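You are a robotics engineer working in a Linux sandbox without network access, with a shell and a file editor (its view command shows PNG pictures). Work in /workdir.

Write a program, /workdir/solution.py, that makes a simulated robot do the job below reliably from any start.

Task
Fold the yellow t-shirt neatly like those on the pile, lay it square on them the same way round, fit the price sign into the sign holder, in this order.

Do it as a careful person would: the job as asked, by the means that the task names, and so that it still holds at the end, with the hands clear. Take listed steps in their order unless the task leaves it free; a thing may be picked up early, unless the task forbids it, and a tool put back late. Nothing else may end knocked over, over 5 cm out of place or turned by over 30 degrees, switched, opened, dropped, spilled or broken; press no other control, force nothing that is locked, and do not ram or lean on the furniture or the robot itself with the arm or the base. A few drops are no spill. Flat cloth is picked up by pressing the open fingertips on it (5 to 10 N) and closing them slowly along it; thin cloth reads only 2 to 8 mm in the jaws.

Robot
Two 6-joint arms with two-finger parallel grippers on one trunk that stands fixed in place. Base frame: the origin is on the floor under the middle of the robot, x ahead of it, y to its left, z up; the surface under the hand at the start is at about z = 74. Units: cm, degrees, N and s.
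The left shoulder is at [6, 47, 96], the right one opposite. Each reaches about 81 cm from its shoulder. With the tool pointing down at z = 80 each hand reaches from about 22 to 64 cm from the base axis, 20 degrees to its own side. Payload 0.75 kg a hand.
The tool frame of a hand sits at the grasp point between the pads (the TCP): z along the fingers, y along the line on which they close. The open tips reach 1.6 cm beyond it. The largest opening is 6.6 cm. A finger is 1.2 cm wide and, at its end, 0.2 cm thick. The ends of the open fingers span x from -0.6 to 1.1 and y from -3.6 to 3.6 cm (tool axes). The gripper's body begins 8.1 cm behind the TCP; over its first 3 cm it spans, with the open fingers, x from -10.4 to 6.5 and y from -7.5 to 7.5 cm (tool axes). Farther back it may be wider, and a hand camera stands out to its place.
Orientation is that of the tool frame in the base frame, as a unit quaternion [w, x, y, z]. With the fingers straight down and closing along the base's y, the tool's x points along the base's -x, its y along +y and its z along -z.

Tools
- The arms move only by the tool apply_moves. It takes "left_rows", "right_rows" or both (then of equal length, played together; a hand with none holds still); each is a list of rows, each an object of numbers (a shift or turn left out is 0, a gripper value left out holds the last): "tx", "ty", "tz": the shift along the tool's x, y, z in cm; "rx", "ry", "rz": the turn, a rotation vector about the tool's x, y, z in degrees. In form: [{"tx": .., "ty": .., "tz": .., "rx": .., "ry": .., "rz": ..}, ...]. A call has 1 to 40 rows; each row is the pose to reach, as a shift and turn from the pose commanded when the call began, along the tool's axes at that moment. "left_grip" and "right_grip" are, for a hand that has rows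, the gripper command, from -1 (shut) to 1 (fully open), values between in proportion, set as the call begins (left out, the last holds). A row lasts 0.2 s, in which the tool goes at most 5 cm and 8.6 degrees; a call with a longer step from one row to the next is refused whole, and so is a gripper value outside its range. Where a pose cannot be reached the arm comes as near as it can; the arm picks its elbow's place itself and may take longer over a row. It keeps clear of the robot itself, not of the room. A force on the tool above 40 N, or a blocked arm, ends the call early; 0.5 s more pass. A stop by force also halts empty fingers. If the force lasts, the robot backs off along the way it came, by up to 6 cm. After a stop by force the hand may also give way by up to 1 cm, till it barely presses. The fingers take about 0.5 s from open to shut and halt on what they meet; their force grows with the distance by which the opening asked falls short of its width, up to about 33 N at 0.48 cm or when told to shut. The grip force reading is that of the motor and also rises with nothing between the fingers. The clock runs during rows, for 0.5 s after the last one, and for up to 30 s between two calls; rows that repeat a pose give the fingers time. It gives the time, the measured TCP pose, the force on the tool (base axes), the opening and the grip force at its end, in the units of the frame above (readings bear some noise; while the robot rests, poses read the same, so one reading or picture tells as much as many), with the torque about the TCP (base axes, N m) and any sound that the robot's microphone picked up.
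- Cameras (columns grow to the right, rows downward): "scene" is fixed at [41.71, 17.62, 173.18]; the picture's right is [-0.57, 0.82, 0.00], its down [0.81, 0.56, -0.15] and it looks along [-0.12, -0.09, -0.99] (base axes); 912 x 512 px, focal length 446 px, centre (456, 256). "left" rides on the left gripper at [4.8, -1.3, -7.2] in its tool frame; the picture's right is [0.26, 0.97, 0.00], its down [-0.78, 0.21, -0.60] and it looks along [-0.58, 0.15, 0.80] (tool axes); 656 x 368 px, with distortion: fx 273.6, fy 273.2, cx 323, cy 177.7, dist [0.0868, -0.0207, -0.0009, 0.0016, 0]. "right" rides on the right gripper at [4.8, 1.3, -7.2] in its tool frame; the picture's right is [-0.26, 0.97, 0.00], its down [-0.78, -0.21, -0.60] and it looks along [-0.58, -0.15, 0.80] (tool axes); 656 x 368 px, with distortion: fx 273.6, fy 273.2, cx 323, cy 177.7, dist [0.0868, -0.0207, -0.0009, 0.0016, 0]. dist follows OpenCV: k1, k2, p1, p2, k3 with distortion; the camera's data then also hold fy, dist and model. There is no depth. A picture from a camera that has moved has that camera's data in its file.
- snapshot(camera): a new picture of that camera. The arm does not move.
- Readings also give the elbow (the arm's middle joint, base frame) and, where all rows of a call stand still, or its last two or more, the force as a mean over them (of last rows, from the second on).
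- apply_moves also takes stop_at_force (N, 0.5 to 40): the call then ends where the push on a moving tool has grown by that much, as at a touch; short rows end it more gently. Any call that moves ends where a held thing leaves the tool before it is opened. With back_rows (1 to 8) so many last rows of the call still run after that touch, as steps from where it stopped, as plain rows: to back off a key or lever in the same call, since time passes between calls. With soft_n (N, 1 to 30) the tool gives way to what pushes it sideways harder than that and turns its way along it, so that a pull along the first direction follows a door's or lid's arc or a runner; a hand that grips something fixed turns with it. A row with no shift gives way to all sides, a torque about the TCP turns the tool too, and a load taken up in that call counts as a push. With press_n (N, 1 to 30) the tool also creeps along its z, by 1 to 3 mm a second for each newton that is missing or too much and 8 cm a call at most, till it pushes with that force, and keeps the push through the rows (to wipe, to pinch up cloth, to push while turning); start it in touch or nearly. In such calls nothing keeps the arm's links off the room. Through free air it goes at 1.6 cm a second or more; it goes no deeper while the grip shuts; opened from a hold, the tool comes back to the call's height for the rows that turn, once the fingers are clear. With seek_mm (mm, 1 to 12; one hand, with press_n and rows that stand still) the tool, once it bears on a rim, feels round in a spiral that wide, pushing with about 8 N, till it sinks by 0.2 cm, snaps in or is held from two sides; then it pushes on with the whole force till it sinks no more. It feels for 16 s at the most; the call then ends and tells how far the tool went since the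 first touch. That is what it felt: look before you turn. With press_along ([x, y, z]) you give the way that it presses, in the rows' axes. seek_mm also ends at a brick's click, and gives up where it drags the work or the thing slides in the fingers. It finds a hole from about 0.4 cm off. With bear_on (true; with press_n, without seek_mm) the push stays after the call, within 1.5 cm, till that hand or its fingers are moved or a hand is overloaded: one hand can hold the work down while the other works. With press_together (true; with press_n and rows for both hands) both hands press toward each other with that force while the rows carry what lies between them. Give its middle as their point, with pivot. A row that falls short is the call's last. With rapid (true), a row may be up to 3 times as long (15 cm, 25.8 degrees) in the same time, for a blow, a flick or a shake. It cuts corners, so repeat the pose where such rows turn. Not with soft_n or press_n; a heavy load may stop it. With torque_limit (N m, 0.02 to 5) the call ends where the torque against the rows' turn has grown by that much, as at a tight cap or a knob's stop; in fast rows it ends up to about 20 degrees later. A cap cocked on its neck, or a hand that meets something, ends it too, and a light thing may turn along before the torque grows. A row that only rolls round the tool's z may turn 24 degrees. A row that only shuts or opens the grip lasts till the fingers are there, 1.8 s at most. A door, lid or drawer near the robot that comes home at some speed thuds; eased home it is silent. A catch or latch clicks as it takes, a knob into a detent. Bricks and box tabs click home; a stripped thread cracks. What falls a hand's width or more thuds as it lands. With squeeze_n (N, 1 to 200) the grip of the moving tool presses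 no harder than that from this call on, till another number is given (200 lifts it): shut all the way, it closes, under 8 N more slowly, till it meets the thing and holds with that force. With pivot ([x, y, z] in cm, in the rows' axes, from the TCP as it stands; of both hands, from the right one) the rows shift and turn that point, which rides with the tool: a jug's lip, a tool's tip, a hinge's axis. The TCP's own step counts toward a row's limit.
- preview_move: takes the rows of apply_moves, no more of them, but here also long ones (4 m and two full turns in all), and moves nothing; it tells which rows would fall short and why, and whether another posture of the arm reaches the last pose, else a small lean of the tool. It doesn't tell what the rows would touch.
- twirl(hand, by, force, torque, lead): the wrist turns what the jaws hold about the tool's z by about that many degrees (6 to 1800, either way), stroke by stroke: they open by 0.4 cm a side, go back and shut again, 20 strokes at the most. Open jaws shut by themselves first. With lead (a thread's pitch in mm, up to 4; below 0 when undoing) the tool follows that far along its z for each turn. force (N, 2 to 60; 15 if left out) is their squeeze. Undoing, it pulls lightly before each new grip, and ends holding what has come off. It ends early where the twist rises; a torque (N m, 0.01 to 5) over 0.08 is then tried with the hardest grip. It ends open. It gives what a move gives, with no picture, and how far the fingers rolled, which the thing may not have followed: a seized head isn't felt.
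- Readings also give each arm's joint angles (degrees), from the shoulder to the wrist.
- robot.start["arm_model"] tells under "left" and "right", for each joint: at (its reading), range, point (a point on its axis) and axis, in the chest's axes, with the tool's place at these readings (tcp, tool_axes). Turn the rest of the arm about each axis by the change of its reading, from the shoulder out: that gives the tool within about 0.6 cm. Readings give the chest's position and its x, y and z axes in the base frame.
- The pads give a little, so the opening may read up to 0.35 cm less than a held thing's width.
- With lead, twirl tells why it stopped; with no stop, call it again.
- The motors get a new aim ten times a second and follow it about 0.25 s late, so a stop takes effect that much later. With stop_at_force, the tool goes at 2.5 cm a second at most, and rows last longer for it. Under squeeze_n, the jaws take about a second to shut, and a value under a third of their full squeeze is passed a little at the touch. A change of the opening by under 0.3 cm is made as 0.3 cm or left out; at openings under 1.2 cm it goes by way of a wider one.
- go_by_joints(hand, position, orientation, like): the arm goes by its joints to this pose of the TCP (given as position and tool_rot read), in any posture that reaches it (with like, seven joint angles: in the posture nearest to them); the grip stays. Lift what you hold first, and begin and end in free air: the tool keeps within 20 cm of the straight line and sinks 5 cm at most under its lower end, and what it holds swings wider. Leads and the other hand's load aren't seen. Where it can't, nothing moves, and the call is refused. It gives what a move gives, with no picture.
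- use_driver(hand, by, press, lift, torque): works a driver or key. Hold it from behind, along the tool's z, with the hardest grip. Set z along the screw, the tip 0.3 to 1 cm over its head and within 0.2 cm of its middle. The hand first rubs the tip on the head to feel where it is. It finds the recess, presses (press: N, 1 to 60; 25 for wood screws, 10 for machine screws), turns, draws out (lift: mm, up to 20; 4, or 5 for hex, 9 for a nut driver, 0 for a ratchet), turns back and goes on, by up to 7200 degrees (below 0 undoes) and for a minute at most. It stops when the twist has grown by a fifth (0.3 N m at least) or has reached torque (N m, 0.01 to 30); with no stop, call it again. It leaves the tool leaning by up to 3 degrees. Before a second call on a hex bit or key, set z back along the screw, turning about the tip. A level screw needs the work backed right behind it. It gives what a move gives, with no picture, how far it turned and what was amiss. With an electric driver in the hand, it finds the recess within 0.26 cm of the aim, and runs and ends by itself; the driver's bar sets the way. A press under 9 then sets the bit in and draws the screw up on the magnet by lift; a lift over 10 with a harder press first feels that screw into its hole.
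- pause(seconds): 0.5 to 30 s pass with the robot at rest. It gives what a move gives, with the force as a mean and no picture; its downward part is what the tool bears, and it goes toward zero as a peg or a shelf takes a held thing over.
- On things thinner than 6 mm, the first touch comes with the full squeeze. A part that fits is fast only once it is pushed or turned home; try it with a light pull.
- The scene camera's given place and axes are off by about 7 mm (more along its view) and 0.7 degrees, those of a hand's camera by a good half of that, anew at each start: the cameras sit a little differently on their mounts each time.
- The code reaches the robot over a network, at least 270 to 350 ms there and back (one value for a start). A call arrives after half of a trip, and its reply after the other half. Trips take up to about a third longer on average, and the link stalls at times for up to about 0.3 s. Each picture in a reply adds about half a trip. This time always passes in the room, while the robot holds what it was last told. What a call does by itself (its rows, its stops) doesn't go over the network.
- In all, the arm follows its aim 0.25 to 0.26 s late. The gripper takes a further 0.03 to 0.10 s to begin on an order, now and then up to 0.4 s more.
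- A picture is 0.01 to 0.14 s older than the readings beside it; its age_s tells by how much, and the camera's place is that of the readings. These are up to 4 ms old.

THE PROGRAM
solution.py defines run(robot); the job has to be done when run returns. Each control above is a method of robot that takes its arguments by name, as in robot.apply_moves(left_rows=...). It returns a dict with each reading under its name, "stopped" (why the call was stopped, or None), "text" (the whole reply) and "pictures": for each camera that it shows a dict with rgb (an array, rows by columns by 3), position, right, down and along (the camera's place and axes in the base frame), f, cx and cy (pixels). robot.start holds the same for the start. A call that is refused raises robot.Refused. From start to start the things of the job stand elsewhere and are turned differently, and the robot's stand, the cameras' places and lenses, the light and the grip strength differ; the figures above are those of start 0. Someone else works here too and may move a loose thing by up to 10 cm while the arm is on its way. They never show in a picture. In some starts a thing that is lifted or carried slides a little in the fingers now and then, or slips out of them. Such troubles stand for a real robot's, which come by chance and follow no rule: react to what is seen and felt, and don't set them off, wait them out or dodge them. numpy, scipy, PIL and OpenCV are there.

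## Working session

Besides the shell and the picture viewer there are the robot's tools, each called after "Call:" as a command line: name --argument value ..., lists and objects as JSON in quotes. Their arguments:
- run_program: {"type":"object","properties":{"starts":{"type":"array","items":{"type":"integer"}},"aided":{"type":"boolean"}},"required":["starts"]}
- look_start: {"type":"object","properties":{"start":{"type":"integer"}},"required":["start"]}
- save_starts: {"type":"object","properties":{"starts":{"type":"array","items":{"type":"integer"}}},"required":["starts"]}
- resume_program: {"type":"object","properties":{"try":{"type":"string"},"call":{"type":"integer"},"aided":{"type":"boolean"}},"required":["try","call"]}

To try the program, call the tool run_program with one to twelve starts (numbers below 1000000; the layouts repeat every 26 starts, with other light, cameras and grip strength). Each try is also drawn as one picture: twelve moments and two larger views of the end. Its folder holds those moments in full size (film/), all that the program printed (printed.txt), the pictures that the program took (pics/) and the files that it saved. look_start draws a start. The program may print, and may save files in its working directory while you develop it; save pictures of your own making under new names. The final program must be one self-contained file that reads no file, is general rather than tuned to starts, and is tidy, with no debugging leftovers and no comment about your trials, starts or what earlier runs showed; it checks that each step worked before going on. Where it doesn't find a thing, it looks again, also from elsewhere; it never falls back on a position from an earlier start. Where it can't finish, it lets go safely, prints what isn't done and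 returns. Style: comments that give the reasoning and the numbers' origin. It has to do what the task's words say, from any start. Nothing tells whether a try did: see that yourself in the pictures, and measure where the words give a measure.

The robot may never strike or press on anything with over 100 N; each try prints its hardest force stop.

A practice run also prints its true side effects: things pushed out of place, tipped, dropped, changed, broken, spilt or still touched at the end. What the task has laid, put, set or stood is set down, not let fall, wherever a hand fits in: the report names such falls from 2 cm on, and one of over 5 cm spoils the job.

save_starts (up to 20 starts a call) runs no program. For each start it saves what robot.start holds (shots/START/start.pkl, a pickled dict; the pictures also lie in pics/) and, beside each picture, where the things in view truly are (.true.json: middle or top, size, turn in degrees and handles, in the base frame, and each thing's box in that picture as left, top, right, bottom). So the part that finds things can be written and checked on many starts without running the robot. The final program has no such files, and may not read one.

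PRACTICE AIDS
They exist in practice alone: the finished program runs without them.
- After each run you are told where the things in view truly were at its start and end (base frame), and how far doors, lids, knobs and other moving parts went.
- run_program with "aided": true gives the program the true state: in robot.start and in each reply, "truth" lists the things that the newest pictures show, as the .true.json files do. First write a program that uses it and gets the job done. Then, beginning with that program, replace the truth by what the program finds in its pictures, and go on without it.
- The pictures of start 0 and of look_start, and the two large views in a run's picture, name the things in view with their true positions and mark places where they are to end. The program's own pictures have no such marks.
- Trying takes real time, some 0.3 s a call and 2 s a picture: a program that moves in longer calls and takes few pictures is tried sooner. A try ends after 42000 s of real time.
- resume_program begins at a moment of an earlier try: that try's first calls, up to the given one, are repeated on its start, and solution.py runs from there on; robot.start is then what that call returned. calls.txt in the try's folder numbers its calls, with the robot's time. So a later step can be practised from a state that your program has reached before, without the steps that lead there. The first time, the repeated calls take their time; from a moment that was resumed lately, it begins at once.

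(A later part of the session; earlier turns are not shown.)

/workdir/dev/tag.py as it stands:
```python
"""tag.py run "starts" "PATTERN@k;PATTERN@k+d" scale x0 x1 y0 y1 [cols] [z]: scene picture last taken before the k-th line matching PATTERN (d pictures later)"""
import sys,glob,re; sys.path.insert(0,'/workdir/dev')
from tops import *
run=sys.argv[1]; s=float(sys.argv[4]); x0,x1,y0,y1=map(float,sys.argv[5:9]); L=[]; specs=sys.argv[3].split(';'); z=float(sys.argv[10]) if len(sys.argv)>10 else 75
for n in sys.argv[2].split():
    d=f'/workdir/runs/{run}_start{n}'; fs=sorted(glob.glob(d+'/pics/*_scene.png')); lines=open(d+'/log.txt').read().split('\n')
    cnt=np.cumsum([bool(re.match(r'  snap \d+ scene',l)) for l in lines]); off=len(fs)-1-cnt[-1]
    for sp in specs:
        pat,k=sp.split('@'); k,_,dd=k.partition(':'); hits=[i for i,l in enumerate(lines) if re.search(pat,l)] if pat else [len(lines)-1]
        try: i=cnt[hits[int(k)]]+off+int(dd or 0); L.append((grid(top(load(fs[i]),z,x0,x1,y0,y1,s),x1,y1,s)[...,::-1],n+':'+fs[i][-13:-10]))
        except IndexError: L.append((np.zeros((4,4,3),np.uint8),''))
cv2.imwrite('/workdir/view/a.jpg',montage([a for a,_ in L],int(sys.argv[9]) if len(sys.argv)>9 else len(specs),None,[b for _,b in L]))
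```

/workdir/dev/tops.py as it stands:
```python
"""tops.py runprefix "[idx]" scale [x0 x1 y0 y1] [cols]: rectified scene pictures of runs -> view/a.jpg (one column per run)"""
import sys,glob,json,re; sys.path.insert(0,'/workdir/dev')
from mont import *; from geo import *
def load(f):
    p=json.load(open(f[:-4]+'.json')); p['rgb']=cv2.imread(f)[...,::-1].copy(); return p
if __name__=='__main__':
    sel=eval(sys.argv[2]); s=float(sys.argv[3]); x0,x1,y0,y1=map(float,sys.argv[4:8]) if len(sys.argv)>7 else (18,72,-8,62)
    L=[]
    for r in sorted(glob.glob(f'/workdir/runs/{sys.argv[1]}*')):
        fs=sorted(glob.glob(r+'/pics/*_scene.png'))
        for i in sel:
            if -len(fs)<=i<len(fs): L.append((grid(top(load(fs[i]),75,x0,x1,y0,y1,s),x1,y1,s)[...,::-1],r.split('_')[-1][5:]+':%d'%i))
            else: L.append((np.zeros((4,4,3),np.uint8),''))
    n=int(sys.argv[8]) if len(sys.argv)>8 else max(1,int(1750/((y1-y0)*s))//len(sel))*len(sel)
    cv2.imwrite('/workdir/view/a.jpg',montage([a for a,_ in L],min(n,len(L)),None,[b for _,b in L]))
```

Call:
run_program --starts '[0,5,8,13,17,20,22,23,25,2,9,18]' --aided true

```text
start 0: the program ran to its end; ended at 550 s after 322 calls; force stops 0; side effects: none; picture: runs/032_start0/film.png
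truly, at the start (base frame, cm): yellow t-shirt middle [47.8, 38.2, 77.2], its own corners (two of the hem, then the upper outer ends) [[39.8, 35.8, 74.2], [46.5, 38.4, 74.2], [53.7, 28.5, 74.1], [41.3, 44.9, 74.1]], the middle of its top edge [55.8, 36.6, 74.5], 19% lying open; price sign middle [32.0, -7.2, 76.5], turned -63.0 degrees; sign holder top [33.5, 1.0, 74.6], turned -90.0 degrees; folded yellow t-shirt middle [50.3, 3.6, 77.1], turned -86.0 degrees; folded yellow t-shirt middle [50.3, 4.1, 75.0], turned -89.0 degrees; lacquer tin middle [41.0, -26.0, 77.1], turned 0.0 degrees
truly, at the end (base frame, cm): yellow t-shirt middle [52.9, 4.2, 79.6], its own corners (two of the hem, then the upper outer ends) [[60.8, 2.5, 78.3], [61.2, 1.3, 78.3], [53.9, 6.9, 79.6], [53.7, 1.1, 78.3]], the middle of its top edge [64.4, 5.0, 78.8], 28% lying open; price sign middle [30.2, -7.0, 76.5], turned -71.0 degrees; sign holder top [33.5, 1.0, 74.6], turned -90.0 degrees; lacquer tin middle [40.5, -46.0, 77.1], turned 0.0 degrees; striped napkin middle [45.9, 71.3, 76.5], its own corners [[38.1, 72.8, 74.1], [42.1, 65.0, 74.2], [41.5, 62.2, 74.1], [56.1, 75.6, 75.0]], 19% lying open; lacquer tin middle [42.0, -36.0, 77.1], turned 0.0 degrees
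the pile is not back in its place
EXC Trouble('the sign does not go into its holder')

start 5: the program ran to its end; ended at 362 s after 204 calls; force stops 0; side effects: fair pile was pushed out of place; picture: runs/032_start5/film.png
truly, at the start (base frame, cm): yellow t-shirt middle [53.8, 39.2, 77.2], its own corners (two of the hem, then the upper outer ends) [[46.8, 34.7, 74.2], [52.4, 39.1, 74.2], [62.2, 31.6, 74.1], [45.6, 43.8, 74.1]], the middle of its top edge [61.9, 40.0, 74.5], 19% lying open; price sign middle [45.0, -11.0, 76.5], turned -122.0 degrees; sign holder top [38.5, 1.0, 74.6], turned -90.0 degrees; folded yellow t-shirt middle [58.0, 4.3, 77.1], turned -89.0 degrees; folded yellow t-shirt middle [57.8, 4.6, 75.0], turned -92.0 degrees; lacquer tin middle [46.0, -26.0, 77.1], turned 0.0 degrees; lacquer tin middle [47.0, -36.0, 77.1], turned 0.0 degrees
truly, at the end (base frame, cm): yellow t-shirt middle [57.8, 4.2, 77.8], its own corners (two of the hem, then the upper outer ends) [[67.7, -4.6, 78.3], [70.3, 9.2, 75.3], [52.8, 2.8, 79.1], [61.8, -6.7, 78.5]], the middle of its top edge [65.4, 11.3, 75.3], 24% lying open; price sign middle [38.0, 0.8, 77.1], turned -90.0 degrees; sign holder top [38.5, 1.0, 74.6], turned -90.0 degrees; lacquer tin middle [45.5, -46.0, 77.1], turned 0.0 degrees; striped napkin middle [50.9, 71.3, 76.5], its own corners [[43.1, 72.8, 74.1], [47.1, 65.0, 74.2], [46.5, 62.2, 74.1], [61.1, 75.6, 75.0]], 19% lying open; lacquer tin middle [47.0, -36.0, 77.1], turned 0.0 degrees
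the arms do not get through with the shirt

start 8: the program ran to its end; ended at 355 s after 198 calls; force stops 0; side effects: none; picture: runs/032_start8/film.png
truly, at the start (base frame, cm): yellow t-shirt middle [55.2, 25.8, 77.2], its own corners (two of the hem, then the upper outer ends) [[47.1, 23.6, 74.2], [53.9, 26.0, 74.2], [60.9, 15.9, 74.1], [48.8, 32.6, 74.1]], the middle of its top edge [63.1, 24.0, 74.5], 19% lying open; price sign middle [31.2, -22.5, 76.5], turned -103.0 degrees; sign holder top [33.5, -14.0, 74.6], turned -90.0 degrees; folded yellow t-shirt middle [50.3, -16.3, 77.1], turned -74.0 degrees; folded yellow t-shirt middle [50.1, -15.5, 75.0], turned -77.0 degrees; cinnamon tin middle [65.0, 45.0, 76.3], turned -90.0 degrees
truly, at the end (base frame, cm): yellow t-shirt middle [50.2, -17.1, 79.5], its own corners (two of the hem, then the upper outer ends) [[59.4, -14.4, 78.3], [61.0, -18.8, 78.3], [52.2, -13.9, 78.9], [49.2, -18.1, 79.0]], the middle of its top edge [60.7, -14.8, 79.8], 29% lying open; price sign middle [33.4, -14.2, 77.1], turned -90.0 degrees; sign holder top [33.5, -14.0, 74.6], turned -90.0 degrees; lacquer tin middle [40.5, -61.0, 77.1], turned 0.0 degrees; lacquer tin middle [42.0, -51.0, 77.1], turned 0.0 degrees; striped napkin middle [45.9, 56.3, 76.5], its own corners [[38.1, 57.8, 74.1], [42.0, 50.0, 74.2], [41.5, 47.2, 74.1], [56.1, 60.6, 75.0]], 19% lying open; lacquer tin middle [41.0, -41.0, 77.1], turned 0.0 degrees

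start 13: the program ran to its end; ended at 294 s after 152 calls; force stops 0; side effects: fair pile was pushed out of place; picture: runs/032_start13/film.png
truly, at the start (base frame, cm): yellow t-shirt middle [61.2, 29.7, 77.2], its own corners (two of the hem, then the upper outer ends) [[52.8, 30.2, 74.2], [60.0, 30.4, 74.2], [63.5, 18.6, 74.1], [57.3, 38.2, 74.1]], the middle of its top edge [68.2, 25.6, 74.5], 19% lying open; price sign middle [45.5, -14.4, 76.5], turned -102.0 degrees; sign holder top [38.5, -4.0, 74.6], turned -90.0 degrees; lacquer tin middle [46.0, -31.0, 77.1], turned 0.0 degrees; folded yellow t-shirt middle [59.1, 3.4, 77.1], turned -116.0 degrees; folded yellow t-shirt middle [59.0, 4.3, 75.0], turned -119.0 degrees; lacquer tin middle [47.0, -41.0, 77.1], turned 0.0 degrees
truly, at the end (base frame, cm): yellow t-shirt middle [55.8, -4.9, 77.6], its own corners (two of the hem, then the upper outer ends) [[69.8, 4.1, 74.3], [59.7, -18.1, 77.6], [57.4, -24.2, 74.1], [50.8, 15.0, 74.1]], the middle of its top edge [65.4, -1.2, 78.9], 45% lying open; price sign middle [38.4, -4.1, 77.1], turned -91.0 degrees; sign holder top [38.5, -4.0, 74.6], turned -90.0 degrees; lacquer tin middle [45.5, -51.0, 77.1], turned 0.0 degrees; striped napkin middle [50.9, 66.3, 76.5], its own corners [[43.0, 67.8, 74.1], [47.0, 60.0, 74.2], [46.5, 57.3, 74.1], [61.0, 70.6, 75.0]], 19% lying open; lacquer tin middle [47.0, -41.0, 77.1], turned 0.0 degrees
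the shirt does not lie neatly doubled

start 17: the program ran to its end; ended at 427 s after 234 calls; force stops 0; side effects: none; picture: runs/032_start17/film.png
truly, at the start (base frame, cm): yellow t-shirt middle [64.7, 35.2, 77.2], its own corners (two of the hem, then the upper outer ends) [[57.7, 30.7, 74.2], [63.3, 35.1, 74.2], [73.1, 27.6, 74.1], [56.5, 39.8, 74.1]], the middle of its top edge [72.8, 36.0, 74.5], 19% lying open; price sign middle [47.5, -8.2, 76.5], turned -71.0 degrees; sign holder top [43.5, -4.0, 74.6], turned -90.0 degrees; lacquer tin middle [51.0, -31.0, 77.1], turned 0.0 degrees; folded yellow t-shirt middle [65.8, -3.8, 77.1], turned -95.0 degrees; folded yellow t-shirt middle [65.6, -3.9, 75.0], turned -98.0 degrees; lacquer tin middle [52.0, -41.0, 77.1], turned 0.0 degrees
truly, at the end (base frame, cm): yellow t-shirt middle [69.1, -3.2, 79.0], its own corners (two of the hem, then the upper outer ends) [[78.6, 3.9, 74.4], [77.9, -11.4, 76.9], [68.1, -3.3, 78.2], [73.4, -1.1, 78.6]], the middle of its top edge [80.3, -4.7, 79.4], 31% lying open; price sign middle [43.4, -4.1, 77.1], turned -90.0 degrees; sign holder top [43.5, -4.0, 74.6], turned -90.0 degrees; lacquer tin middle [50.5, -51.0, 77.1], turned 0.0 degrees; striped napkin middle [55.9, 66.3, 76.5], its own corners [[48.1, 67.8, 74.1], [52.1, 60.0, 74.2], [51.5, 57.2, 74.1], [66.1, 70.6, 75.0]], 19% lying open; lacquer tin middle [52.0, -41.0, 77.1], turned 0.0 degrees

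start 20: the program ran to its end; ended at 262 s after 137 calls; force stops 0; side effects: fair pile was pushed out of place; picture: runs/032_start20/film.png
truly, at the start (base frame, cm): yellow t-shirt middle [58.6, 23.7, 77.2], its own corners (two of the hem, then the upper outer ends) [[50.3, 24.7, 74.2], [57.5, 24.4, 74.2], [60.2, 12.4, 74.1], [55.3, 32.4, 74.1]], the middle of its top edge [65.3, 19.0, 74.5], 20% lying open; price sign middle [40.7, -16.9, 76.5], turned -94.0 degrees; sign holder top [33.5, -9.0, 74.6], turned -90.0 degrees; lacquer tin middle [41.0, -36.0, 77.1], turned 0.0 degrees; folded yellow t-shirt middle [64.8, -2.3, 77.1], turned -73.0 degrees; folded yellow t-shirt middle [64.6, -1.6, 75.0], turned -76.0 degrees; lacquer tin middle [42.0, -46.0, 77.1], turned 0.0 degrees
truly, at the end (base frame, cm): yellow t-shirt middle [55.0, 28.5, 74.8], its own corners (two of the hem, then the upper outer ends) [[44.4, 50.7, 74.2], [31.0, 22.5, 75.1], [53.2, 4.3, 75.1], [67.6, 42.2, 77.3]], the middle of its top edge [55.0, 27.6, 74.3], 69% lying open; price sign middle [33.6, -9.1, 77.1], turned -91.0 degrees; sign holder top [33.5, -9.0, 74.6], turned -90.0 degrees; lacquer tin middle [40.5, -56.0, 77.1], turned 0.0 degrees; striped napkin middle [45.9, 61.3, 76.5], its own corners [[38.0, 62.8, 74.1], [42.0, 55.0, 74.2], [41.5, 52.3, 74.1], [56.0, 65.6, 75.0]], 19% lying open; lacquer tin middle [42.0, -46.0, 77.1], turned 0.0 degrees; lacquer tin middle [41.0, -36.0, 77.1], turned 0.0 degrees
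the fingers get no hold of the cloth

start 22: the program ran to its end; ended at 370 s after 208 calls; force stops 0; side effects: none; picture: runs/032_start22/film.png
truly, at the start (base frame, cm): yellow t-shirt middle [62.4, 34.2, 77.2], its own corners (two of the hem, then the upper outer ends) [[54.2, 35.8, 74.2], [61.3, 35.0, 74.2], [63.1, 22.8, 74.1], [59.7, 43.2, 74.1]], the middle of its top edge [68.7, 29.1, 74.5], 19% lying open; price sign middle [34.7, -16.5, 76.5], turned -102.0 degrees; sign holder top [38.5, -4.0, 74.6], turned -90.0 degrees; lacquer tin middle [46.0, -31.0, 77.1], turned 0.0 degrees; folded yellow t-shirt middle [60.7, -5.4, 77.1], turned -97.0 degrees; folded yellow t-shirt middle [60.5, -5.7, 75.0], turned -100.0 degrees; lacquer tin middle [47.0, -41.0, 77.1], turned 0.0 degrees; cinnamon tin middle [70.0, 55.0, 76.3], turned -90.0 degrees; striped napkin middle [50.9, 66.3, 76.5], its own corners [[43.0, 67.8, 74.1], [47.0, 60.0, 74.2], [46.5, 57.3, 74.1], [61.0, 70.6, 75.0]], 19% lying open; chocolate pack middle [70.0, 60.5, 76.5], turned 0.0 degrees
truly, at the end (base frame, cm): yellow t-shirt middle [58.3, -7.0, 79.5], its own corners (two of the hem, then the upper outer ends) [[48.4, -14.2, 76.1], [53.5, -5.5, 79.6], [63.0, -5.2, 79.1], [64.3, -11.2, 78.3]], the middle of its top edge [73.1, -7.0, 78.4], 32% lying open; price sign middle [38.0, -4.1, 77.1], turned -90.0 degrees; sign holder top [38.5, -4.0, 74.6], turned -90.0 degrees; lacquer tin middle [45.5, -51.0, 77.1], turned 0.0 degrees; striped napkin middle [50.9, 66.3, 76.5], its own corners [[43.0, 67.8, 74.1], [47.0, 60.0, 74.2], [46.5, 57.3, 74.1], [61.0, 70.6, 75.0]], 19% lying open; lacquer tin middle [47.0, -41.0, 77.1], turned 0.0 degrees

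start 23: the program ran to its end; ended at 448 s after 241 calls; force stops 1, the hardest at 40 N; side effects: fair pile was pushed out of place; picture: runs/032_start23/film.png
truly, at the start (base frame, cm): yellow t-shirt middle [57.9, 29.6, 77.2], its own corners (two of the hem, then the upper outer ends) [[49.6, 29.2, 74.2], [56.7, 30.1, 74.2], [61.4, 18.7, 74.1], [53.1, 37.7, 74.1]], the middle of its top edge [65.3, 26.2, 74.5], 19% lying open; price sign middle [46.4, -18.3, 76.5], turned -68.0 degrees; sign holder top [43.5, -9.0, 74.6], turned -90.0 degrees
truly, at the end (base frame, cm): yellow t-shirt middle [59.5, -10.5, 79.3], its own corners (two of the hem, then the upper outer ends) [[70.0, -6.3, 78.3], [70.1, -18.0, 76.8], [64.6, -8.5, 78.3], [56.5, -12.6, 78.3]], the middle of its top edge [70.3, -8.9, 79.5], 30% lying open; price sign middle [43.4, -9.2, 77.1], turned -91.0 degrees; sign holder top [43.5, -9.0, 74.6], turned -90.0 degrees; lacquer tin middle [50.5, -56.0, 77.1], turned 0.0 degrees; striped napkin middle [55.9, 61.3, 76.5], its own corners [[48.1, 62.8, 74.1], [52.0, 55.0, 74.2], [51.5, 52.2, 74.1], [66.1, 65.6, 75.0]], 19% lying open; lacquer tin middle [52.0, -46.0, 77.1], turned 0.0 degrees
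the pile is not back in its place

start 25: the program ran to its end; ended at 484 s after 266 calls; force stops 0; side effects: none; picture: runs/032_start25/film.png
truly, at the start (base frame, cm): yellow t-shirt middle [57.1, 24.5, 77.2], its own corners (two of the hem, then the upper outer ends) [[48.9, 25.7, 74.2], [56.0, 25.3, 74.2], [58.5, 13.2, 74.1], [54.0, 33.3, 74.1]], the middle of its top edge [63.7, 19.8, 74.5], 19% lying open; price sign middle [46.6, -17.8, 76.5], turned -70.0 degrees; sign holder top [43.5, -4.0, 74.6], turned -90.0 degrees; lacquer tin middle [51.0, -31.0, 77.1], turned 0.0 degrees
truly, at the end (base frame, cm): yellow t-shirt middle [60.7, -1.6, 79.2], its own corners (two of the hem, then the upper outer ends) [[70.4, 2.4, 78.3], [73.8, -7.0, 77.9], [63.9, 1.4, 78.8], [61.1, -2.9, 78.3]], the middle of its top edge [70.9, 0.5, 79.4], 31% lying open; price sign middle [43.5, -4.2, 77.1], turned -91.0 degrees; sign holder top [43.5, -4.0, 74.6], turned -90.0 degrees; lacquer tin middle [50.5, -51.0, 77.1], turned 0.0 degrees; striped napkin middle [55.9, 66.3, 76.5], its own corners [[48.1, 67.8, 74.1], [52.1, 60.0, 74.2], [51.5, 57.2, 74.1], [66.1, 70.6, 75.0]], 19% lying open; lacquer tin middle [52.0, -41.0, 77.1], turned 0.0 degrees

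start 2: the program ran to its end; ended at 386 s after 207 calls; force stops 0; side effects: none; picture: runs/032_start2/film.png
truly, at the start (base frame, cm): yellow t-shirt middle [53.9, 14.6, 77.2], its own corners (two of the hem, then the upper outer ends) [[45.9, 12.1, 74.2], [52.5, 14.8, 74.2], [60.0, 5.0, 74.1], [47.2, 21.2, 74.1]], the middle of its top edge [61.9, 13.2, 74.5], 19% lying open; price sign middle [37.7, -30.6, 76.5], turned -76.0 degrees; sign holder top [33.5, -19.0, 74.6], turned -90.0 degrees; folded yellow t-shirt middle [55.6, -19.7, 77.1], turned -88.0 degrees; folded yellow t-shirt middle [55.5, -19.4, 75.0], turned -91.0 degrees; lacquer tin middle [41.0, -46.0, 77.1], turned 0.0 degrees; lacquer tin middle [42.0, -56.0, 77.1], turned 0.0 degrees
truly, at the end (base frame, cm): yellow t-shirt middle [57.2, -16.7, 79.6], its own corners (two of the hem, then the upper outer ends) [[68.0, -14.9, 77.3], [65.2, -23.3, 78.9], [57.1, -15.2, 80.1], [59.1, -19.2, 78.3]], the middle of its top edge [67.6, -15.6, 79.2], 28% lying open; price sign middle [33.4, -19.1, 77.1], turned -90.0 degrees; sign holder top [33.5, -19.0, 74.6], turned -90.0 degrees; lacquer tin middle [40.5, -66.0, 77.1], turned 0.0 degrees; lacquer tin middle [42.0, -56.0, 77.1], turned 0.0 degrees; lacquer tin middle [41.0, -46.0, 77.1], turned 0.0 degrees; striped napkin middle [46.0, 51.7, 76.1], its own corners [[38.0, 52.8, 74.1], [42.0, 45.0, 74.2], [42.3, 41.8, 74.1], [55.0, 55.3, 75.3]], 21% lying open

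start 9: the program ran to its end; ended at 361 s after 194 calls; force stops 0; side effects: none; picture: runs/032_start9/film.png
truly, at the start (base frame, cm): yellow t-shirt middle [61.3, 32.9, 77.2], its own corners (two of the hem, then the upper outer ends) [[53.1, 31.5, 74.2], [60.0, 33.3, 74.2], [66.1, 22.6, 74.1], [55.5, 40.3, 74.1]], the middle of its top edge [69.0, 30.5, 74.5], 19% lying open; price sign middle [34.7, -17.1, 76.5], turned -94.0 degrees; sign holder top [38.5, -4.0, 74.6], turned -90.0 degrees; folded yellow t-shirt middle [59.9, -8.0, 77.1], turned -82.0 degrees; folded yellow t-shirt middle [59.8, -7.2, 75.0], turned -85.0 degrees; lacquer tin middle [46.0, -31.0, 77.1], turned 0.0 degrees; lacquer tin middle [47.0, -41.0, 77.1], turned 0.0 degrees
truly, at the end (base frame, cm): yellow t-shirt middle [57.5, -6.7, 79.4], its own corners (two of the hem, then the upper outer ends) [[65.3, -5.0, 78.3], [67.3, -15.0, 79.1], [63.5, -6.1, 79.0], [56.5, -9.0, 78.2]], the middle of its top edge [68.9, -4.9, 78.7], 30% lying open; price sign middle [38.1, -4.1, 77.1], turned -90.0 degrees; sign holder top [38.5, -4.0, 74.6], turned -90.0 degrees; lacquer tin middle [45.5, -51.0, 77.1], turned 0.0 degrees; striped napkin middle [50.9, 66.3, 76.5], its own corners [[43.0, 67.8, 74.1], [47.0, 60.0, 74.2], [46.5, 57.3, 74.1], [61.0, 70.6, 75.0]], 19% lying open; lacquer tin middle [47.0, -41.0, 77.1], turned 0.0 degrees

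start 18: the program ran to its end; ended at 381 s after 206 calls; force stops 0; side effects: fair pile was pushed out of place; picture: runs/032_start18/film.png
truly, at the start (base frame, cm): yellow t-shirt middle [56.0, 39.6, 77.2], its own corners (two of the hem, then the upper outer ends) [[47.8, 38.0, 74.2], [54.7, 40.0, 74.2], [61.0, 29.4, 74.1], [50.0, 46.9, 74.1]], the middle of its top edge [63.8, 37.3, 74.5], 19% lying open; price sign middle [50.3, -12.3, 76.5], turned -67.0 degrees; sign holder top [43.5, 1.0, 74.6], turned -90.0 degrees; lacquer tin middle [51.0, -26.0, 77.1], turned 0.0 degrees; folded yellow t-shirt middle [65.9, 6.9, 77.1], turned -109.0 degrees; folded yellow t-shirt middle [65.7, 7.5, 75.0], turned -112.0 degrees; lacquer tin middle [52.0, -36.0, 77.1], turned 0.0 degrees
truly, at the end (base frame, cm): yellow t-shirt middle [68.6, -13.3, 78.7], its own corners (two of the hem, then the upper outer ends) [[74.2, -12.3, 74.1], [65.7, -16.2, 74.5], [66.3, -20.2, 74.2], [76.3, -8.7, 74.1]], the middle of its top edge [67.6, -10.6, 82.7], 15% lying open; price sign middle [43.4, 0.8, 77.1], turned -90.0 degrees; sign holder top [43.5, 1.0, 74.6], turned -90.0 degrees; lacquer tin middle [50.5, -46.0, 77.1], turned 0.0 degrees; striped napkin middle [55.9, 71.3, 76.5], its own corners [[48.1, 72.8, 74.1], [52.1, 65.0, 74.2], [51.5, 62.2, 74.1], [66.1, 75.6, 75.0]], 19% lying open
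the shirt slipped from the fingers
```

```bash
cd /workdir; for n in 0 2 5 8 9 13 17 18 20 22 23 25; do echo "== $n"; grep -hE "^(DOUBLED \(|VARIANT|   REL|TROUBLE|HELD AT|FLAT \()" runs/032_start$n/log.txt | cut -c1-170 | sed -E 's/, /,/g'; done
```

```text
== 0
FLAT (51.9 21.6 h-40.0) (37.4 37.3 h-42.8) 1.0 0.7266207 1.0 [26.11  1.38 27.3   3.05]
DOUBLED (41.4 -0.4 h3.4) (41.7 1.4 h3.4) [0.4  1.81] 1.66 1.0 0.539081
HELD AT [ 4.77 -9.49 79.07] [19.54 -9.03 79.33]
VARIANT 0 -5.5 (10.8,16.5)
   REL [11.6,0.1,7.9,-3.7,1.6,2.2,4.0,-1.6,11.6,0.1] [-7.5,-9.2,12.2,-7.0,12.6,8.0,-8.4,5.4] 82.9
VARIANT 3 -5.5 (10.8,15.5)
   REL [7.3,-0.3,7.8,-3.6,0.1,2.3,-1.6,-1.6,11.0,0.5] [-7.8,-9.4,12.0,-6.8,11.2,7.9,-10.1,9.1] 82.5
VARIANT 1.5 -9 (10.8,16)
   REL [8.5,-2.4,8.2,-3.4,1.3,2.6,-0.1,-4.7,11.4,-0.0] [-7.6,-9.0,12.1,-7.0,12.7,6.9,-8.9,7.7] 82.5
VARIANT 1.5 -5.5 (10.8,16)
   REL [7.8,-2.2,8.2,-3.6,1.1,2.4,0.7,-3.3,11.4,-0.0] [-7.6,-9.1,11.3,-7.7,12.0,7.0,-8.8,8.1] 82.6
   REL [7.8,-2.2,8.2,-3.4,1.1,2.5,0.7,-3.3,11.5,0.2] [-7.7,-9.9,12.6,-7.0,11.9,7.0,-8.8,8.2] 82.5
TROUBLE the pile is not back in its place
== 2
FLAT (52.3 16.9 h-55.0) (43.1 36.8 h-57.8) 1.0 0.74984336 1.0 [26.12  1.69 27.32  3.4 ]
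DOUBLED (44.6 -2.2 h-2.2) (44.7 -1.1 h-2.2) [0.07 1.1 ] -2.47 1.0 0.35411146
HELD AT [ 2.66 -8.98 79.42] [19.52 -8.64 79.21]
VARIANT 0 -5.5 (10.8,16.5)
   REL [11.9,0.2,8.7,-7.7,2.6,1.8,3.7,-0.6,11.2,-0.1] [-7.9,-8.5,11.5,-7.2,13.1,8.1,-9.5,6.9] 82.0
VARIANT 3 -5.5 (10.8,15.5)
   REL [9.8,1.1,8.6,-7.8,1.5,1.4,-0.3,-0.7,10.9,-0.2] [-8.4,-8.9,11.5,-7.3,11.9,8.4,-9.5,9.9] 81.9
VARIANT 1.5 -9 (10.8,16)
   REL [12.0,-0.7,8.7,-7.7,1.0,1.1,1.3,-4.6,11.4,-0.2] [-8.3,-8.4,11.5,-7.3,12.6,7.9,-7.8,8.1] 82.2
VARIANT 1.5 -5.5 (10.8,16)
   REL [12.6,0.1,8.6,-7.7,1.7,1.3,3.2,-2.8,12.0,-0.7] [-8.2,-8.5,11.5,-7.3,12.7,7.5,-6.9,8.0] 82.6
   REL [12.6,0.1,8.5,-7.8,1.8,1.4,3.2,-2.8,12.1,-0.5] [-8.4,-8.7,11.9,-8.4,12.8,7.6,-6.8,8.4] 82.5
   REL [12.9,0.1,9.1,-7.9,2.0,1.1,3.5,-3.1,12.4,-0.6] [-7.8,-9.4,12.4,-8.5,12.9,7.6,-6.9,7.8] 82.4
== 5
FLAT (56.8 18.8 h-45.0) (43.7 31.0 h-40.1) 1.0 0.75159085 0.95 [24.42 -0.78 25.55  0.95]
DOUBLED (46.2 -0.9 h3.6) (45.5 -2.5 h3.6) [-0.8  -1.52] -7.12 1.0 0.6909158
HELD AT [ 3.05 -9.22 79.19] [19.59 -8.73 78.48]
VARIANT 0 -5.5 (10.8,16.5)
   REL [11.5,2.4,11.5,-8.2,-4.6,1.3,6.9,2.1,9.6,-1.7] [-8.4,-9.0,12.3,-7.5,11.3,9.1,-9.1,7.4] 83.1
VARIANT 3 -5.5 (10.8,15.5)
   REL [8.1,3.0,11.5,-8.2,-4.6,0.3,1.4,3.1,9.3,-1.5] [-9.0,-9.3,12.3,-7.5,9.4,10.0,-10.6,9.5] 83.1
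VARIANT 1.5 -9 (10.8,16)
TROUBLE the arms do not get through with the shirt
== 8
FLAT (51.7 18.0 h-20.0) (36.3 29.1 h-19.6) 1.0 0.81824803 1.0 [25.53  2.55 26.24  3.73]
DOUBLED (37.5 -6.9 h8.0) (36.3 -5.0 h8.0) [-0.9   2.01] 0.53 1.0 0.4817867
HELD AT [ 3.06 -9.49 78.65] [19.57 -8.78 79.24]
VARIANT 0 -5.5 (10.8,16.5)
   REL [11.4,1.7,9.5,-3.2,2.5,2.3,1.0,-1.3,10.5,-0.1] [-7.8,-8.9,12.3,-8.0,11.8,9.2,-10.3,5.6] 82.6
VARIANT 3 -5.5 (10.8,15.5)
   REL [7.7,0.7,9.7,-3.2,0.3,1.7,-3.8,1.0,10.1,0.2] [-8.8,-8.5,12.4,-7.5,10.6,8.4,-12.1,8.1] 82.4
VARIANT 1.5 -9 (10.8,16)
   REL [9.5,-0.3,10.0,-3.3,2.2,2.8,-1.9,-2.0,10.6,0.1] [-8.6,-8.2,11.9,-8.2,11.2,8.2,-10.2,7.6] 83.0
VARIANT 1.5 -5.5 (10.8,16)
   REL [9.2,1.3,10.2,-3.3,2.2,2.8,-1.4,-0.9,10.4,0.3] [-8.6,-8.5,11.9,-8.3,10.9,8.4,-11.3,7.0] 83.7
   REL [9.2,1.3,10.2,-3.3,2.2,2.9,-1.4,-0.9,10.5,0.7] [-9.0,-8.7,12.1,-7.7,10.8,8.7,-11.4,7.1] 83.4
   REL [10.0,2.2,10.8,-2.4,3.0,4.1,-0.7,0.5,11.2,1.6] [-8.6,-7.0,12.5,-6.9,11.9,9.6,-10.4,8.9] 83.4
== 9
FLAT (55.9 18.6 h-40.0) (41.4 35.2 h-44.4) 1.0 0.7096452 0.95 [26.05  1.4  27.12  3.02]
DOUBLED (46.2 -3.1 h4.7) (46.1 -1.4 h4.7) [0.13 1.72] 8.18 1.0 0.48333463
HELD AT [ 2.56 -9.27 78.71] [19.66 -8.95 78.75]
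VARIANT 0 -5.5 (10.8,16.5)
   REL [9.8,3.7,8.7,-7.8,6.4,0.3,1.2,-1.5,11.7,1.4] [-8.6,-8.6,11.5,-6.8,11.0,9.9,-10.2,8.7] 82.5
VARIANT 3 -5.5 (10.8,15.5)
   REL [7.3,3.1,9.0,-8.5,6.4,-0.2,-3.4,1.3,11.2,1.5] [-8.9,-9.0,10.5,-8.0,9.3,10.0,-11.2,10.3] 82.6
VARIANT 1.5 -9 (10.8,16)
   REL [8.8,0.5,8.9,-8.5,6.1,0.4,0.7,-5.4,11.3,1.5] [-8.9,-8.8,10.4,-8.0,10.5,8.9,-10.8,8.0] 82.3
VARIANT 1.5 -5.5 (10.8,16)
   REL [8.0,1.4,9.0,-8.5,6.1,0.4,-1.1,-1.9,11.6,1.1] [-8.9,-8.7,10.5,-8.1,10.6,8.5,-10.2,9.6] 82.5
   REL [8.0,1.4,9.2,-8.8,6.1,0.4,-1.1,-1.9,11.6,1.2] [-8.9,-8.7,11.5,-9.4,10.6,8.7,-10.3,9.7] 81.8
   REL [8.0,1.4,9.2,-8.8,6.1,0.4,-1.1,-1.9,11.6,1.2] [-8.9,-8.7,11.5,-9.4,10.6,8.7,-10.3,9.7] 81.8
== 13
FLAT (54.6 18.9 h-50.0) (47.9 33.3 h-72.1) 1.0 0.6687246 0.95 [23.67 -2.29 25.2  -0.75]
DOUBLED (45.5 -1.3 h-8.1) (44.8 -2.4 h-8.1) [-0.47 -1.11] 14.56 1.0 0.17490873
DOUBLED (45.5 -1.3 h-8.1) (45.4 -1.1 h-8.1) [-0.05  0.25] 6.33 1.0 0.15445328
TROUBLE the shirt does not lie neatly doubled
== 17
FLAT (56.8 17.8 h-45.0) (45.0 36.1 h-50.2) 1.0 0.6738142 1.0 [27.03  1.53 27.6   2.65]
DOUBLED (49.3 -2.5 h-4.8) (50.2 -2.6 h-4.8) [ 0.93 -0.05] -2.05 1.0 0.45369583
HELD AT [ 2.5  -9.22 78.65] [19.59 -8.71 78.76]
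VARIANT 0 -5.5 (10.8,16.5)
   REL [11.6,5.0,10.0,-6.8,1.5,1.6,6.0,3.5,12.1,-2.0] [-8.9,-8.2,12.2,-7.5,12.9,9.0,-8.0,7.4] 83.1
VARIANT 3 -5.5 (10.8,15.5)
   REL [10.1,7.0,10.1,-6.7,-0.1,-0.2,2.8,5.5,11.8,-1.4] [-8.7,-9.7,12.3,-7.2,11.7,10.6,-8.5,10.2] 83.6
VARIANT 1.5 -9 (10.8,16)
   REL [11.7,6.4,10.0,-6.9,0.4,1.0,6.2,-0.5,12.0,-1.7] [-8.3,-9.2,12.2,-7.5,12.2,9.7,-9.2,6.5] 83.0
VARIANT 1.5 -5.5 (10.8,16)
   REL [11.0,8.6,10.0,-6.9,0.2,0.6,5.3,2.5,11.9,-1.6] [-8.9,-9.1,12.2,-7.4,12.3,10.5,-9.0,8.7] 83.2
   REL [11.1,8.6,10.1,-7.3,0.2,0.5,5.3,2.6,12.2,-1.0] [-9.0,-9.0,11.1,-9.5,12.7,10.1,-9.2,9.0] 82.8
   REL [6.5,10.4,10.2,-4.4,-1.5,0.5,3.0,4.2,10.6,2.7] [-7.6,-11.0,11.7,-6.2,7.9,13.4,-12.8,6.2] 82.9
== 18
FLAT (55.6 20.9 h-50.0) (41.5 39.2 h-51.3) 1.0 0.6051498 1.0 [26.22  1.38 27.45  3.09]
DOUBLED (46.1 -0.9 h0.2) (46.6 0.3 h0.2) [0.51 1.11] -3.06 1.0 0.6536834
HELD AT [ 2.46 -9.29 78.78] [19.61 -8.67 78.97]
VARIANT 0 -5.5 (10.8,16.5)
   REL [-6.4,-11.0,-12.8,0.7,1.4,3.6,8.9,-1.1,13.4,-2.8] [-9.5,-12.1,12.8,-6.4,9.8,8.9,-13.8,3.7] 83.9
VARIANT 3 -5.5 (10.8,15.5)
   REL [-9.9,-8.8,-12.0,2.9,1.0,4.0,5.2,-1.5,12.3,-1.9] [-9.3,-12.1,12.6,-5.8,9.6,8.8,-14.5,5.9] 83.5
VARIANT 1.5 -9 (10.8,16)
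TROUBLE the shirt slipped from the fingers
== 20
FLAT (51.7 22.0 h-20.0) (35.8 36.0 h-21.4) 0.53 0.91506726 0.6 [26.6   0.91 27.95  2.22]
FLAT (51.7 22.0 h-20.0) (35.8 35.3 h-25.1) 1.0 0.651085 1.0 [27.63  2.32 28.67  3.89]
TROUBLE the fingers get no hold of the cloth
== 22
FLAT (54.6 18.9 h-50.0) (44.7 37.7 h-52.9) 1.0 0.6657245 1.0 [25.92  1.42 27.17  3.12]
DOUBLED (46.8 -1.0 h-6.3) (46.9 -0.3 h-6.3) [-0.04  0.74] 6.27 1.0 0.6156312
HELD AT [ 4.82 -9.3  78.89] [19.74 -8.84 78.72]
VARIANT 0 -5.5 (10.8,16.5)
   REL [-5.8,-10.5,-3.0,-1.5,0.9,2.2,5.0,-2.5,11.2,0.5] [-9.1,-10.0,12.9,-4.6,12.3,6.0,-13.5,1.7] 84.3
VARIANT 3 -5.5 (10.8,15.5)
   REL [-7.7,-6.3,-5.0,3.3,0.2,1.6,-0.2,-4.0,10.2,1.0] [-8.4,-9.1,10.6,-6.5,7.6,9.9,-14.5,6.1] 85.0
VARIANT 1.5 -9 (10.8,16)
   REL [-11.0,-9.5,-6.3,-1.2,0.4,2.1,2.8,-8.9,10.9,0.7] [-11.9,-9.6,12.8,-4.2,10.2,7.9,-13.6,4.5] 84.8
VARIANT 1.5 -5.5 (10.8,16)
   REL [-12.6,-8.3,-8.4,0.9,0.9,2.0,2.8,-3.8,11.1,0.6] [-12.6,-8.3,12.9,-4.3,9.5,9.6,-13.7,7.6] 84.0
   REL [-12.7,-8.2,-8.4,1.0,1.0,2.0,2.8,-3.8,11.3,1.0] [-12.7,-8.2,10.5,-7.6,9.4,9.8,-13.4,7.5] 84.1
   REL [-15.3,-7.8,-10.4,1.0,-0.9,1.5,0.5,-4.5,9.2,-0.1] [-15.3,-7.8,7.9,-8.7,7.9,8.8,-14.9,7.8] 84.1
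== 23
FLAT (56.8 17.8 h-45.0) (44.6 34.7 h-47.2) 1.0 0.7348316 1.0 [26.31  2.01 27.36  3.61]
DOUBLED (47.8 -2.7 h6.5) (47.7 -1.4 h6.5) [0.05 1.35] 1.58 1.0 0.486696
HELD AT [ 3.73 -9.48 78.47] [19.85 -8.78 79.13]
VARIANT 0 -5.5 (10.8,16.5)
   REL [11.8,5.4,10.5,-8.0,4.9,1.5,0.0,-0.3,11.3,0.6] [-7.3,-9.3,10.3,-10.2,12.3,9.1,-8.9,9.0] 82.0
VARIANT 3 -5.5 (10.8,15.5)
   REL [10.2,4.1,10.1,-9.0,4.9,1.2,-4.1,0.2,10.9,1.1] [-7.3,-9.7,11.1,-9.5,11.8,8.7,-10.1,10.0] 82.6
VARIANT 1.5 -9 (10.8,16)
   REL [11.7,2.7,10.9,-6.1,5.3,2.5,-0.6,-4.7,11.2,1.0] [-7.5,-8.6,10.4,-9.8,12.5,8.4,-9.1,7.4] 82.1
VARIANT 1.5 -5.5 (10.8,16)
   REL [10.3,3.9,10.9,-8.1,4.9,1.6,-2.9,-2.7,10.5,1.2] [-7.5,-9.5,10.6,-9.8,11.5,8.9,-10.6,7.7] 82.8
   REL [10.3,4.0,10.8,-7.6,4.9,1.6,-2.9,-2.7,10.7,1.4] [-7.5,-9.9,10.6,-10.2,11.4,9.2,-10.7,7.8] 82.3
TROUBLE the pile is not back in its place
== 25
FLAT (56.8 17.8 h-45.0) (45.5 35.8 h-49.9) 1.0 0.7106161 1.0 [25.6  -0.4  26.8   1.33]
DOUBLED (50.6 -2.1 h10.7) (50.7 -2.5 h10.7) [ 0.11 -0.38] 1.47 1.0 0.6981676
HELD AT [ 2.18 -8.83 78.6 ] [19.35 -8.94 78.65]
VARIANT 0 -5.5 (10.8,16.5)
   REL [11.4,4.6,11.2,-7.4,3.5,2.4,1.4,0.5,10.3,-0.1] [-9.7,-7.4,11.4,-8.8,11.4,9.4,-9.7,8.6] 82.6
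VARIANT 3 -5.5 (10.8,15.5)
   REL [8.0,1.9,10.8,-7.5,2.7,2.6,-4.1,2.6,9.5,0.0] [-10.1,-7.4,11.2,-8.9,11.1,8.2,-11.3,11.3] 82.0
VARIANT 1.5 -9 (10.8,16)
   REL [11.0,4.9,11.2,-7.4,3.5,2.8,3.7,-2.8,10.0,-0.1] [-9.6,-7.4,11.4,-9.1,10.7,10.2,-10.5,5.4] 82.9
VARIANT 1.5 -5.5 (10.8,16)
   REL [9.8,2.3,10.8,-7.2,3.2,2.9,-0.5,-0.6,9.7,0.1] [-9.8,-7.6,11.0,-9.0,11.2,8.9,-11.0,9.0] 82.1
   REL [9.9,2.4,10.9,-7.6,3.2,2.9,-0.5,-0.6,9.9,0.5] [-10.1,-7.7,11.2,-9.9,11.1,9.0,-11.2,9.1] 81.9
   REL [9.9,2.9,11.4,-6.9,3.3,3.2,-0.3,-0.5,10.0,1.0] [-9.6,-7.9,11.7,-9.3,10.9,9.6,-11.3,8.7] 81.9
```

```bash
cd /workdir; python3 dev/tag.py 032 "0 2 8 9" "^DOUBLED \(@0;^   REL@0;^   REL@1;^   REL@2;^   REL@3;^STATE laid@0" 7 38 76 -26 14 6 79
```

```text
(no output)
```

View /workdir/view/a.jpg

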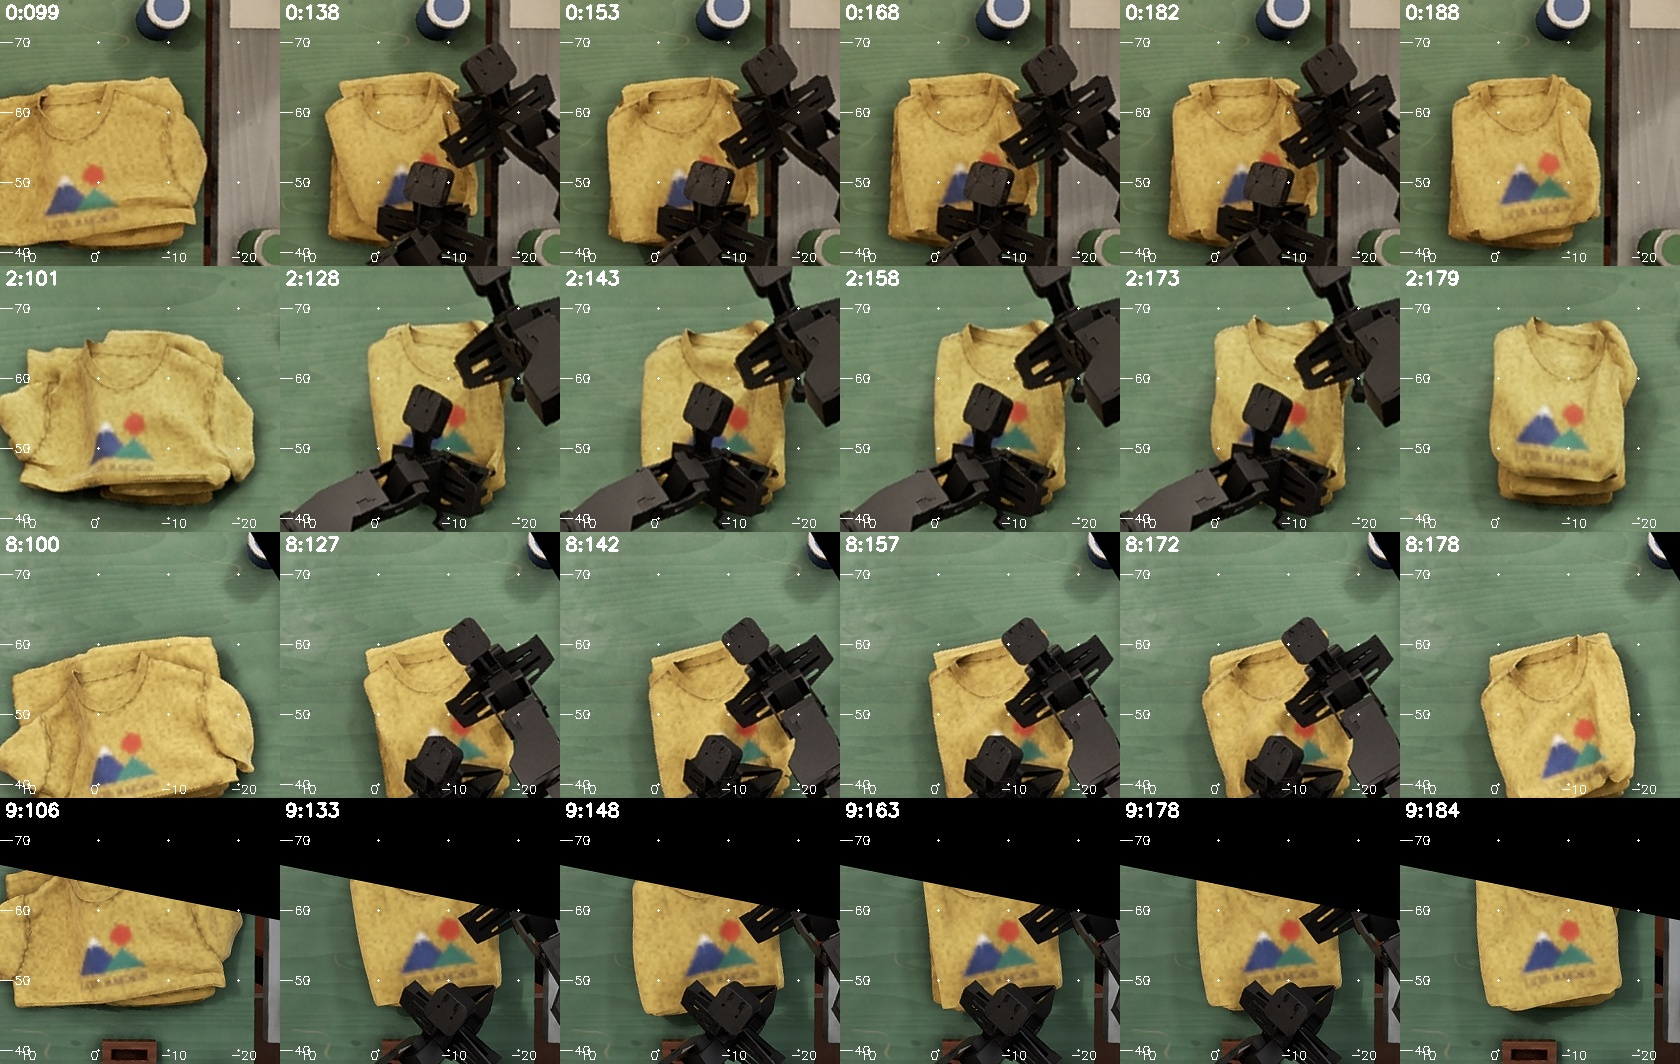

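```bash
cd /workdir; python3 dev/tag.py 032 "5 17 23 25 22 18" "^FLAT \(@-1;^DOUBLED \(@0;^   REL@1;^STATE laid@0;@0" 4.6 28 80 -26 50 5 78; cp view/a.jpg view/b.jpg; python3 dev/dh.py 032
```

```text
0 2,14,-23 0,-13,-22 -2,-12,-14 4,15,-15 1,0,-21 || 21.5,16.4 23.4,-12.7 12.7,-14.4 11.4,19.4 21.5,2.0
2 2,14,-23 -6,-8,-20 -3,-14,-14 7,13,-14 2,0,-21 || 21.6,15.0 20.1,-9.5 11.2,-14.9 13.9,19.2 20.7,0.8
5 1,16,-22 -5,-10,-23 -2,-17,-9 7,15,-12 3,-5,-19 || 19.6,16.5 20.4,-9.8 6.1,-21.0 12.9,18.8 19.4,-3.6
8 -1,15,-23 -5,-13,-22 -6,-12,-8 6,15,-10 0,1,-20 || 21.2,16.1 22.1,-13.4 9.5,-15.0 8.3,18.3 19.7,1.8
9 0,14,-22 -2,-9,-18 -3,-13,-13 8,16,-10 2,0,-21 || 20.3,16.0 20.6,-9.5 12.9,-15.7 9.6,21.5 21.7,2.6
13 0,11,-25 -5,-16,-17 4,-16,-16 5,14,-3 3,4,-19 || 23.3,8.8 16.4,-14.6 15.0,-21.0 3.0,16.9 19.7,2.9
17 -2,11,-21 -3,-9,-19 -4,-13,-13 5,14,-12 3,-1,-21 || 19.6,10.7 21.7,-9.2 9.6,-15.8 13.2,15.4 23.1,-1.6
18 -3,11,-22 -3,-12,-20 5,-16,-14 4,16,-15 4,0,-22 || 20.1,12.3 20.7,-15.0 10.7,-17.6 15.5,17.1 23.4,-0.9
22 5,12,-21 -5,-13,-19 4,-18,-12 9,14,-8 0,2,-20 || 21.3,14.7 20.5,-14.7 12.1,-20.7 10.9,19.1 21.2,1.2
23 -1,13,-23 -3,-11,-19 -3,-15,-13 6,12,-13 0,2,-19 || 22.0,13.4 21.0,-13.8 12.1,-15.6 13.8,17.7 20.3,2.2
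25 0,13,-22 -1,-12,-20 -2,-20,-12 8,13,-9 1,-2,-19 || 19.9,13.0 21.9,-11.0 8.7,-16.2 8.7,18.3 20.6,-0.6
```

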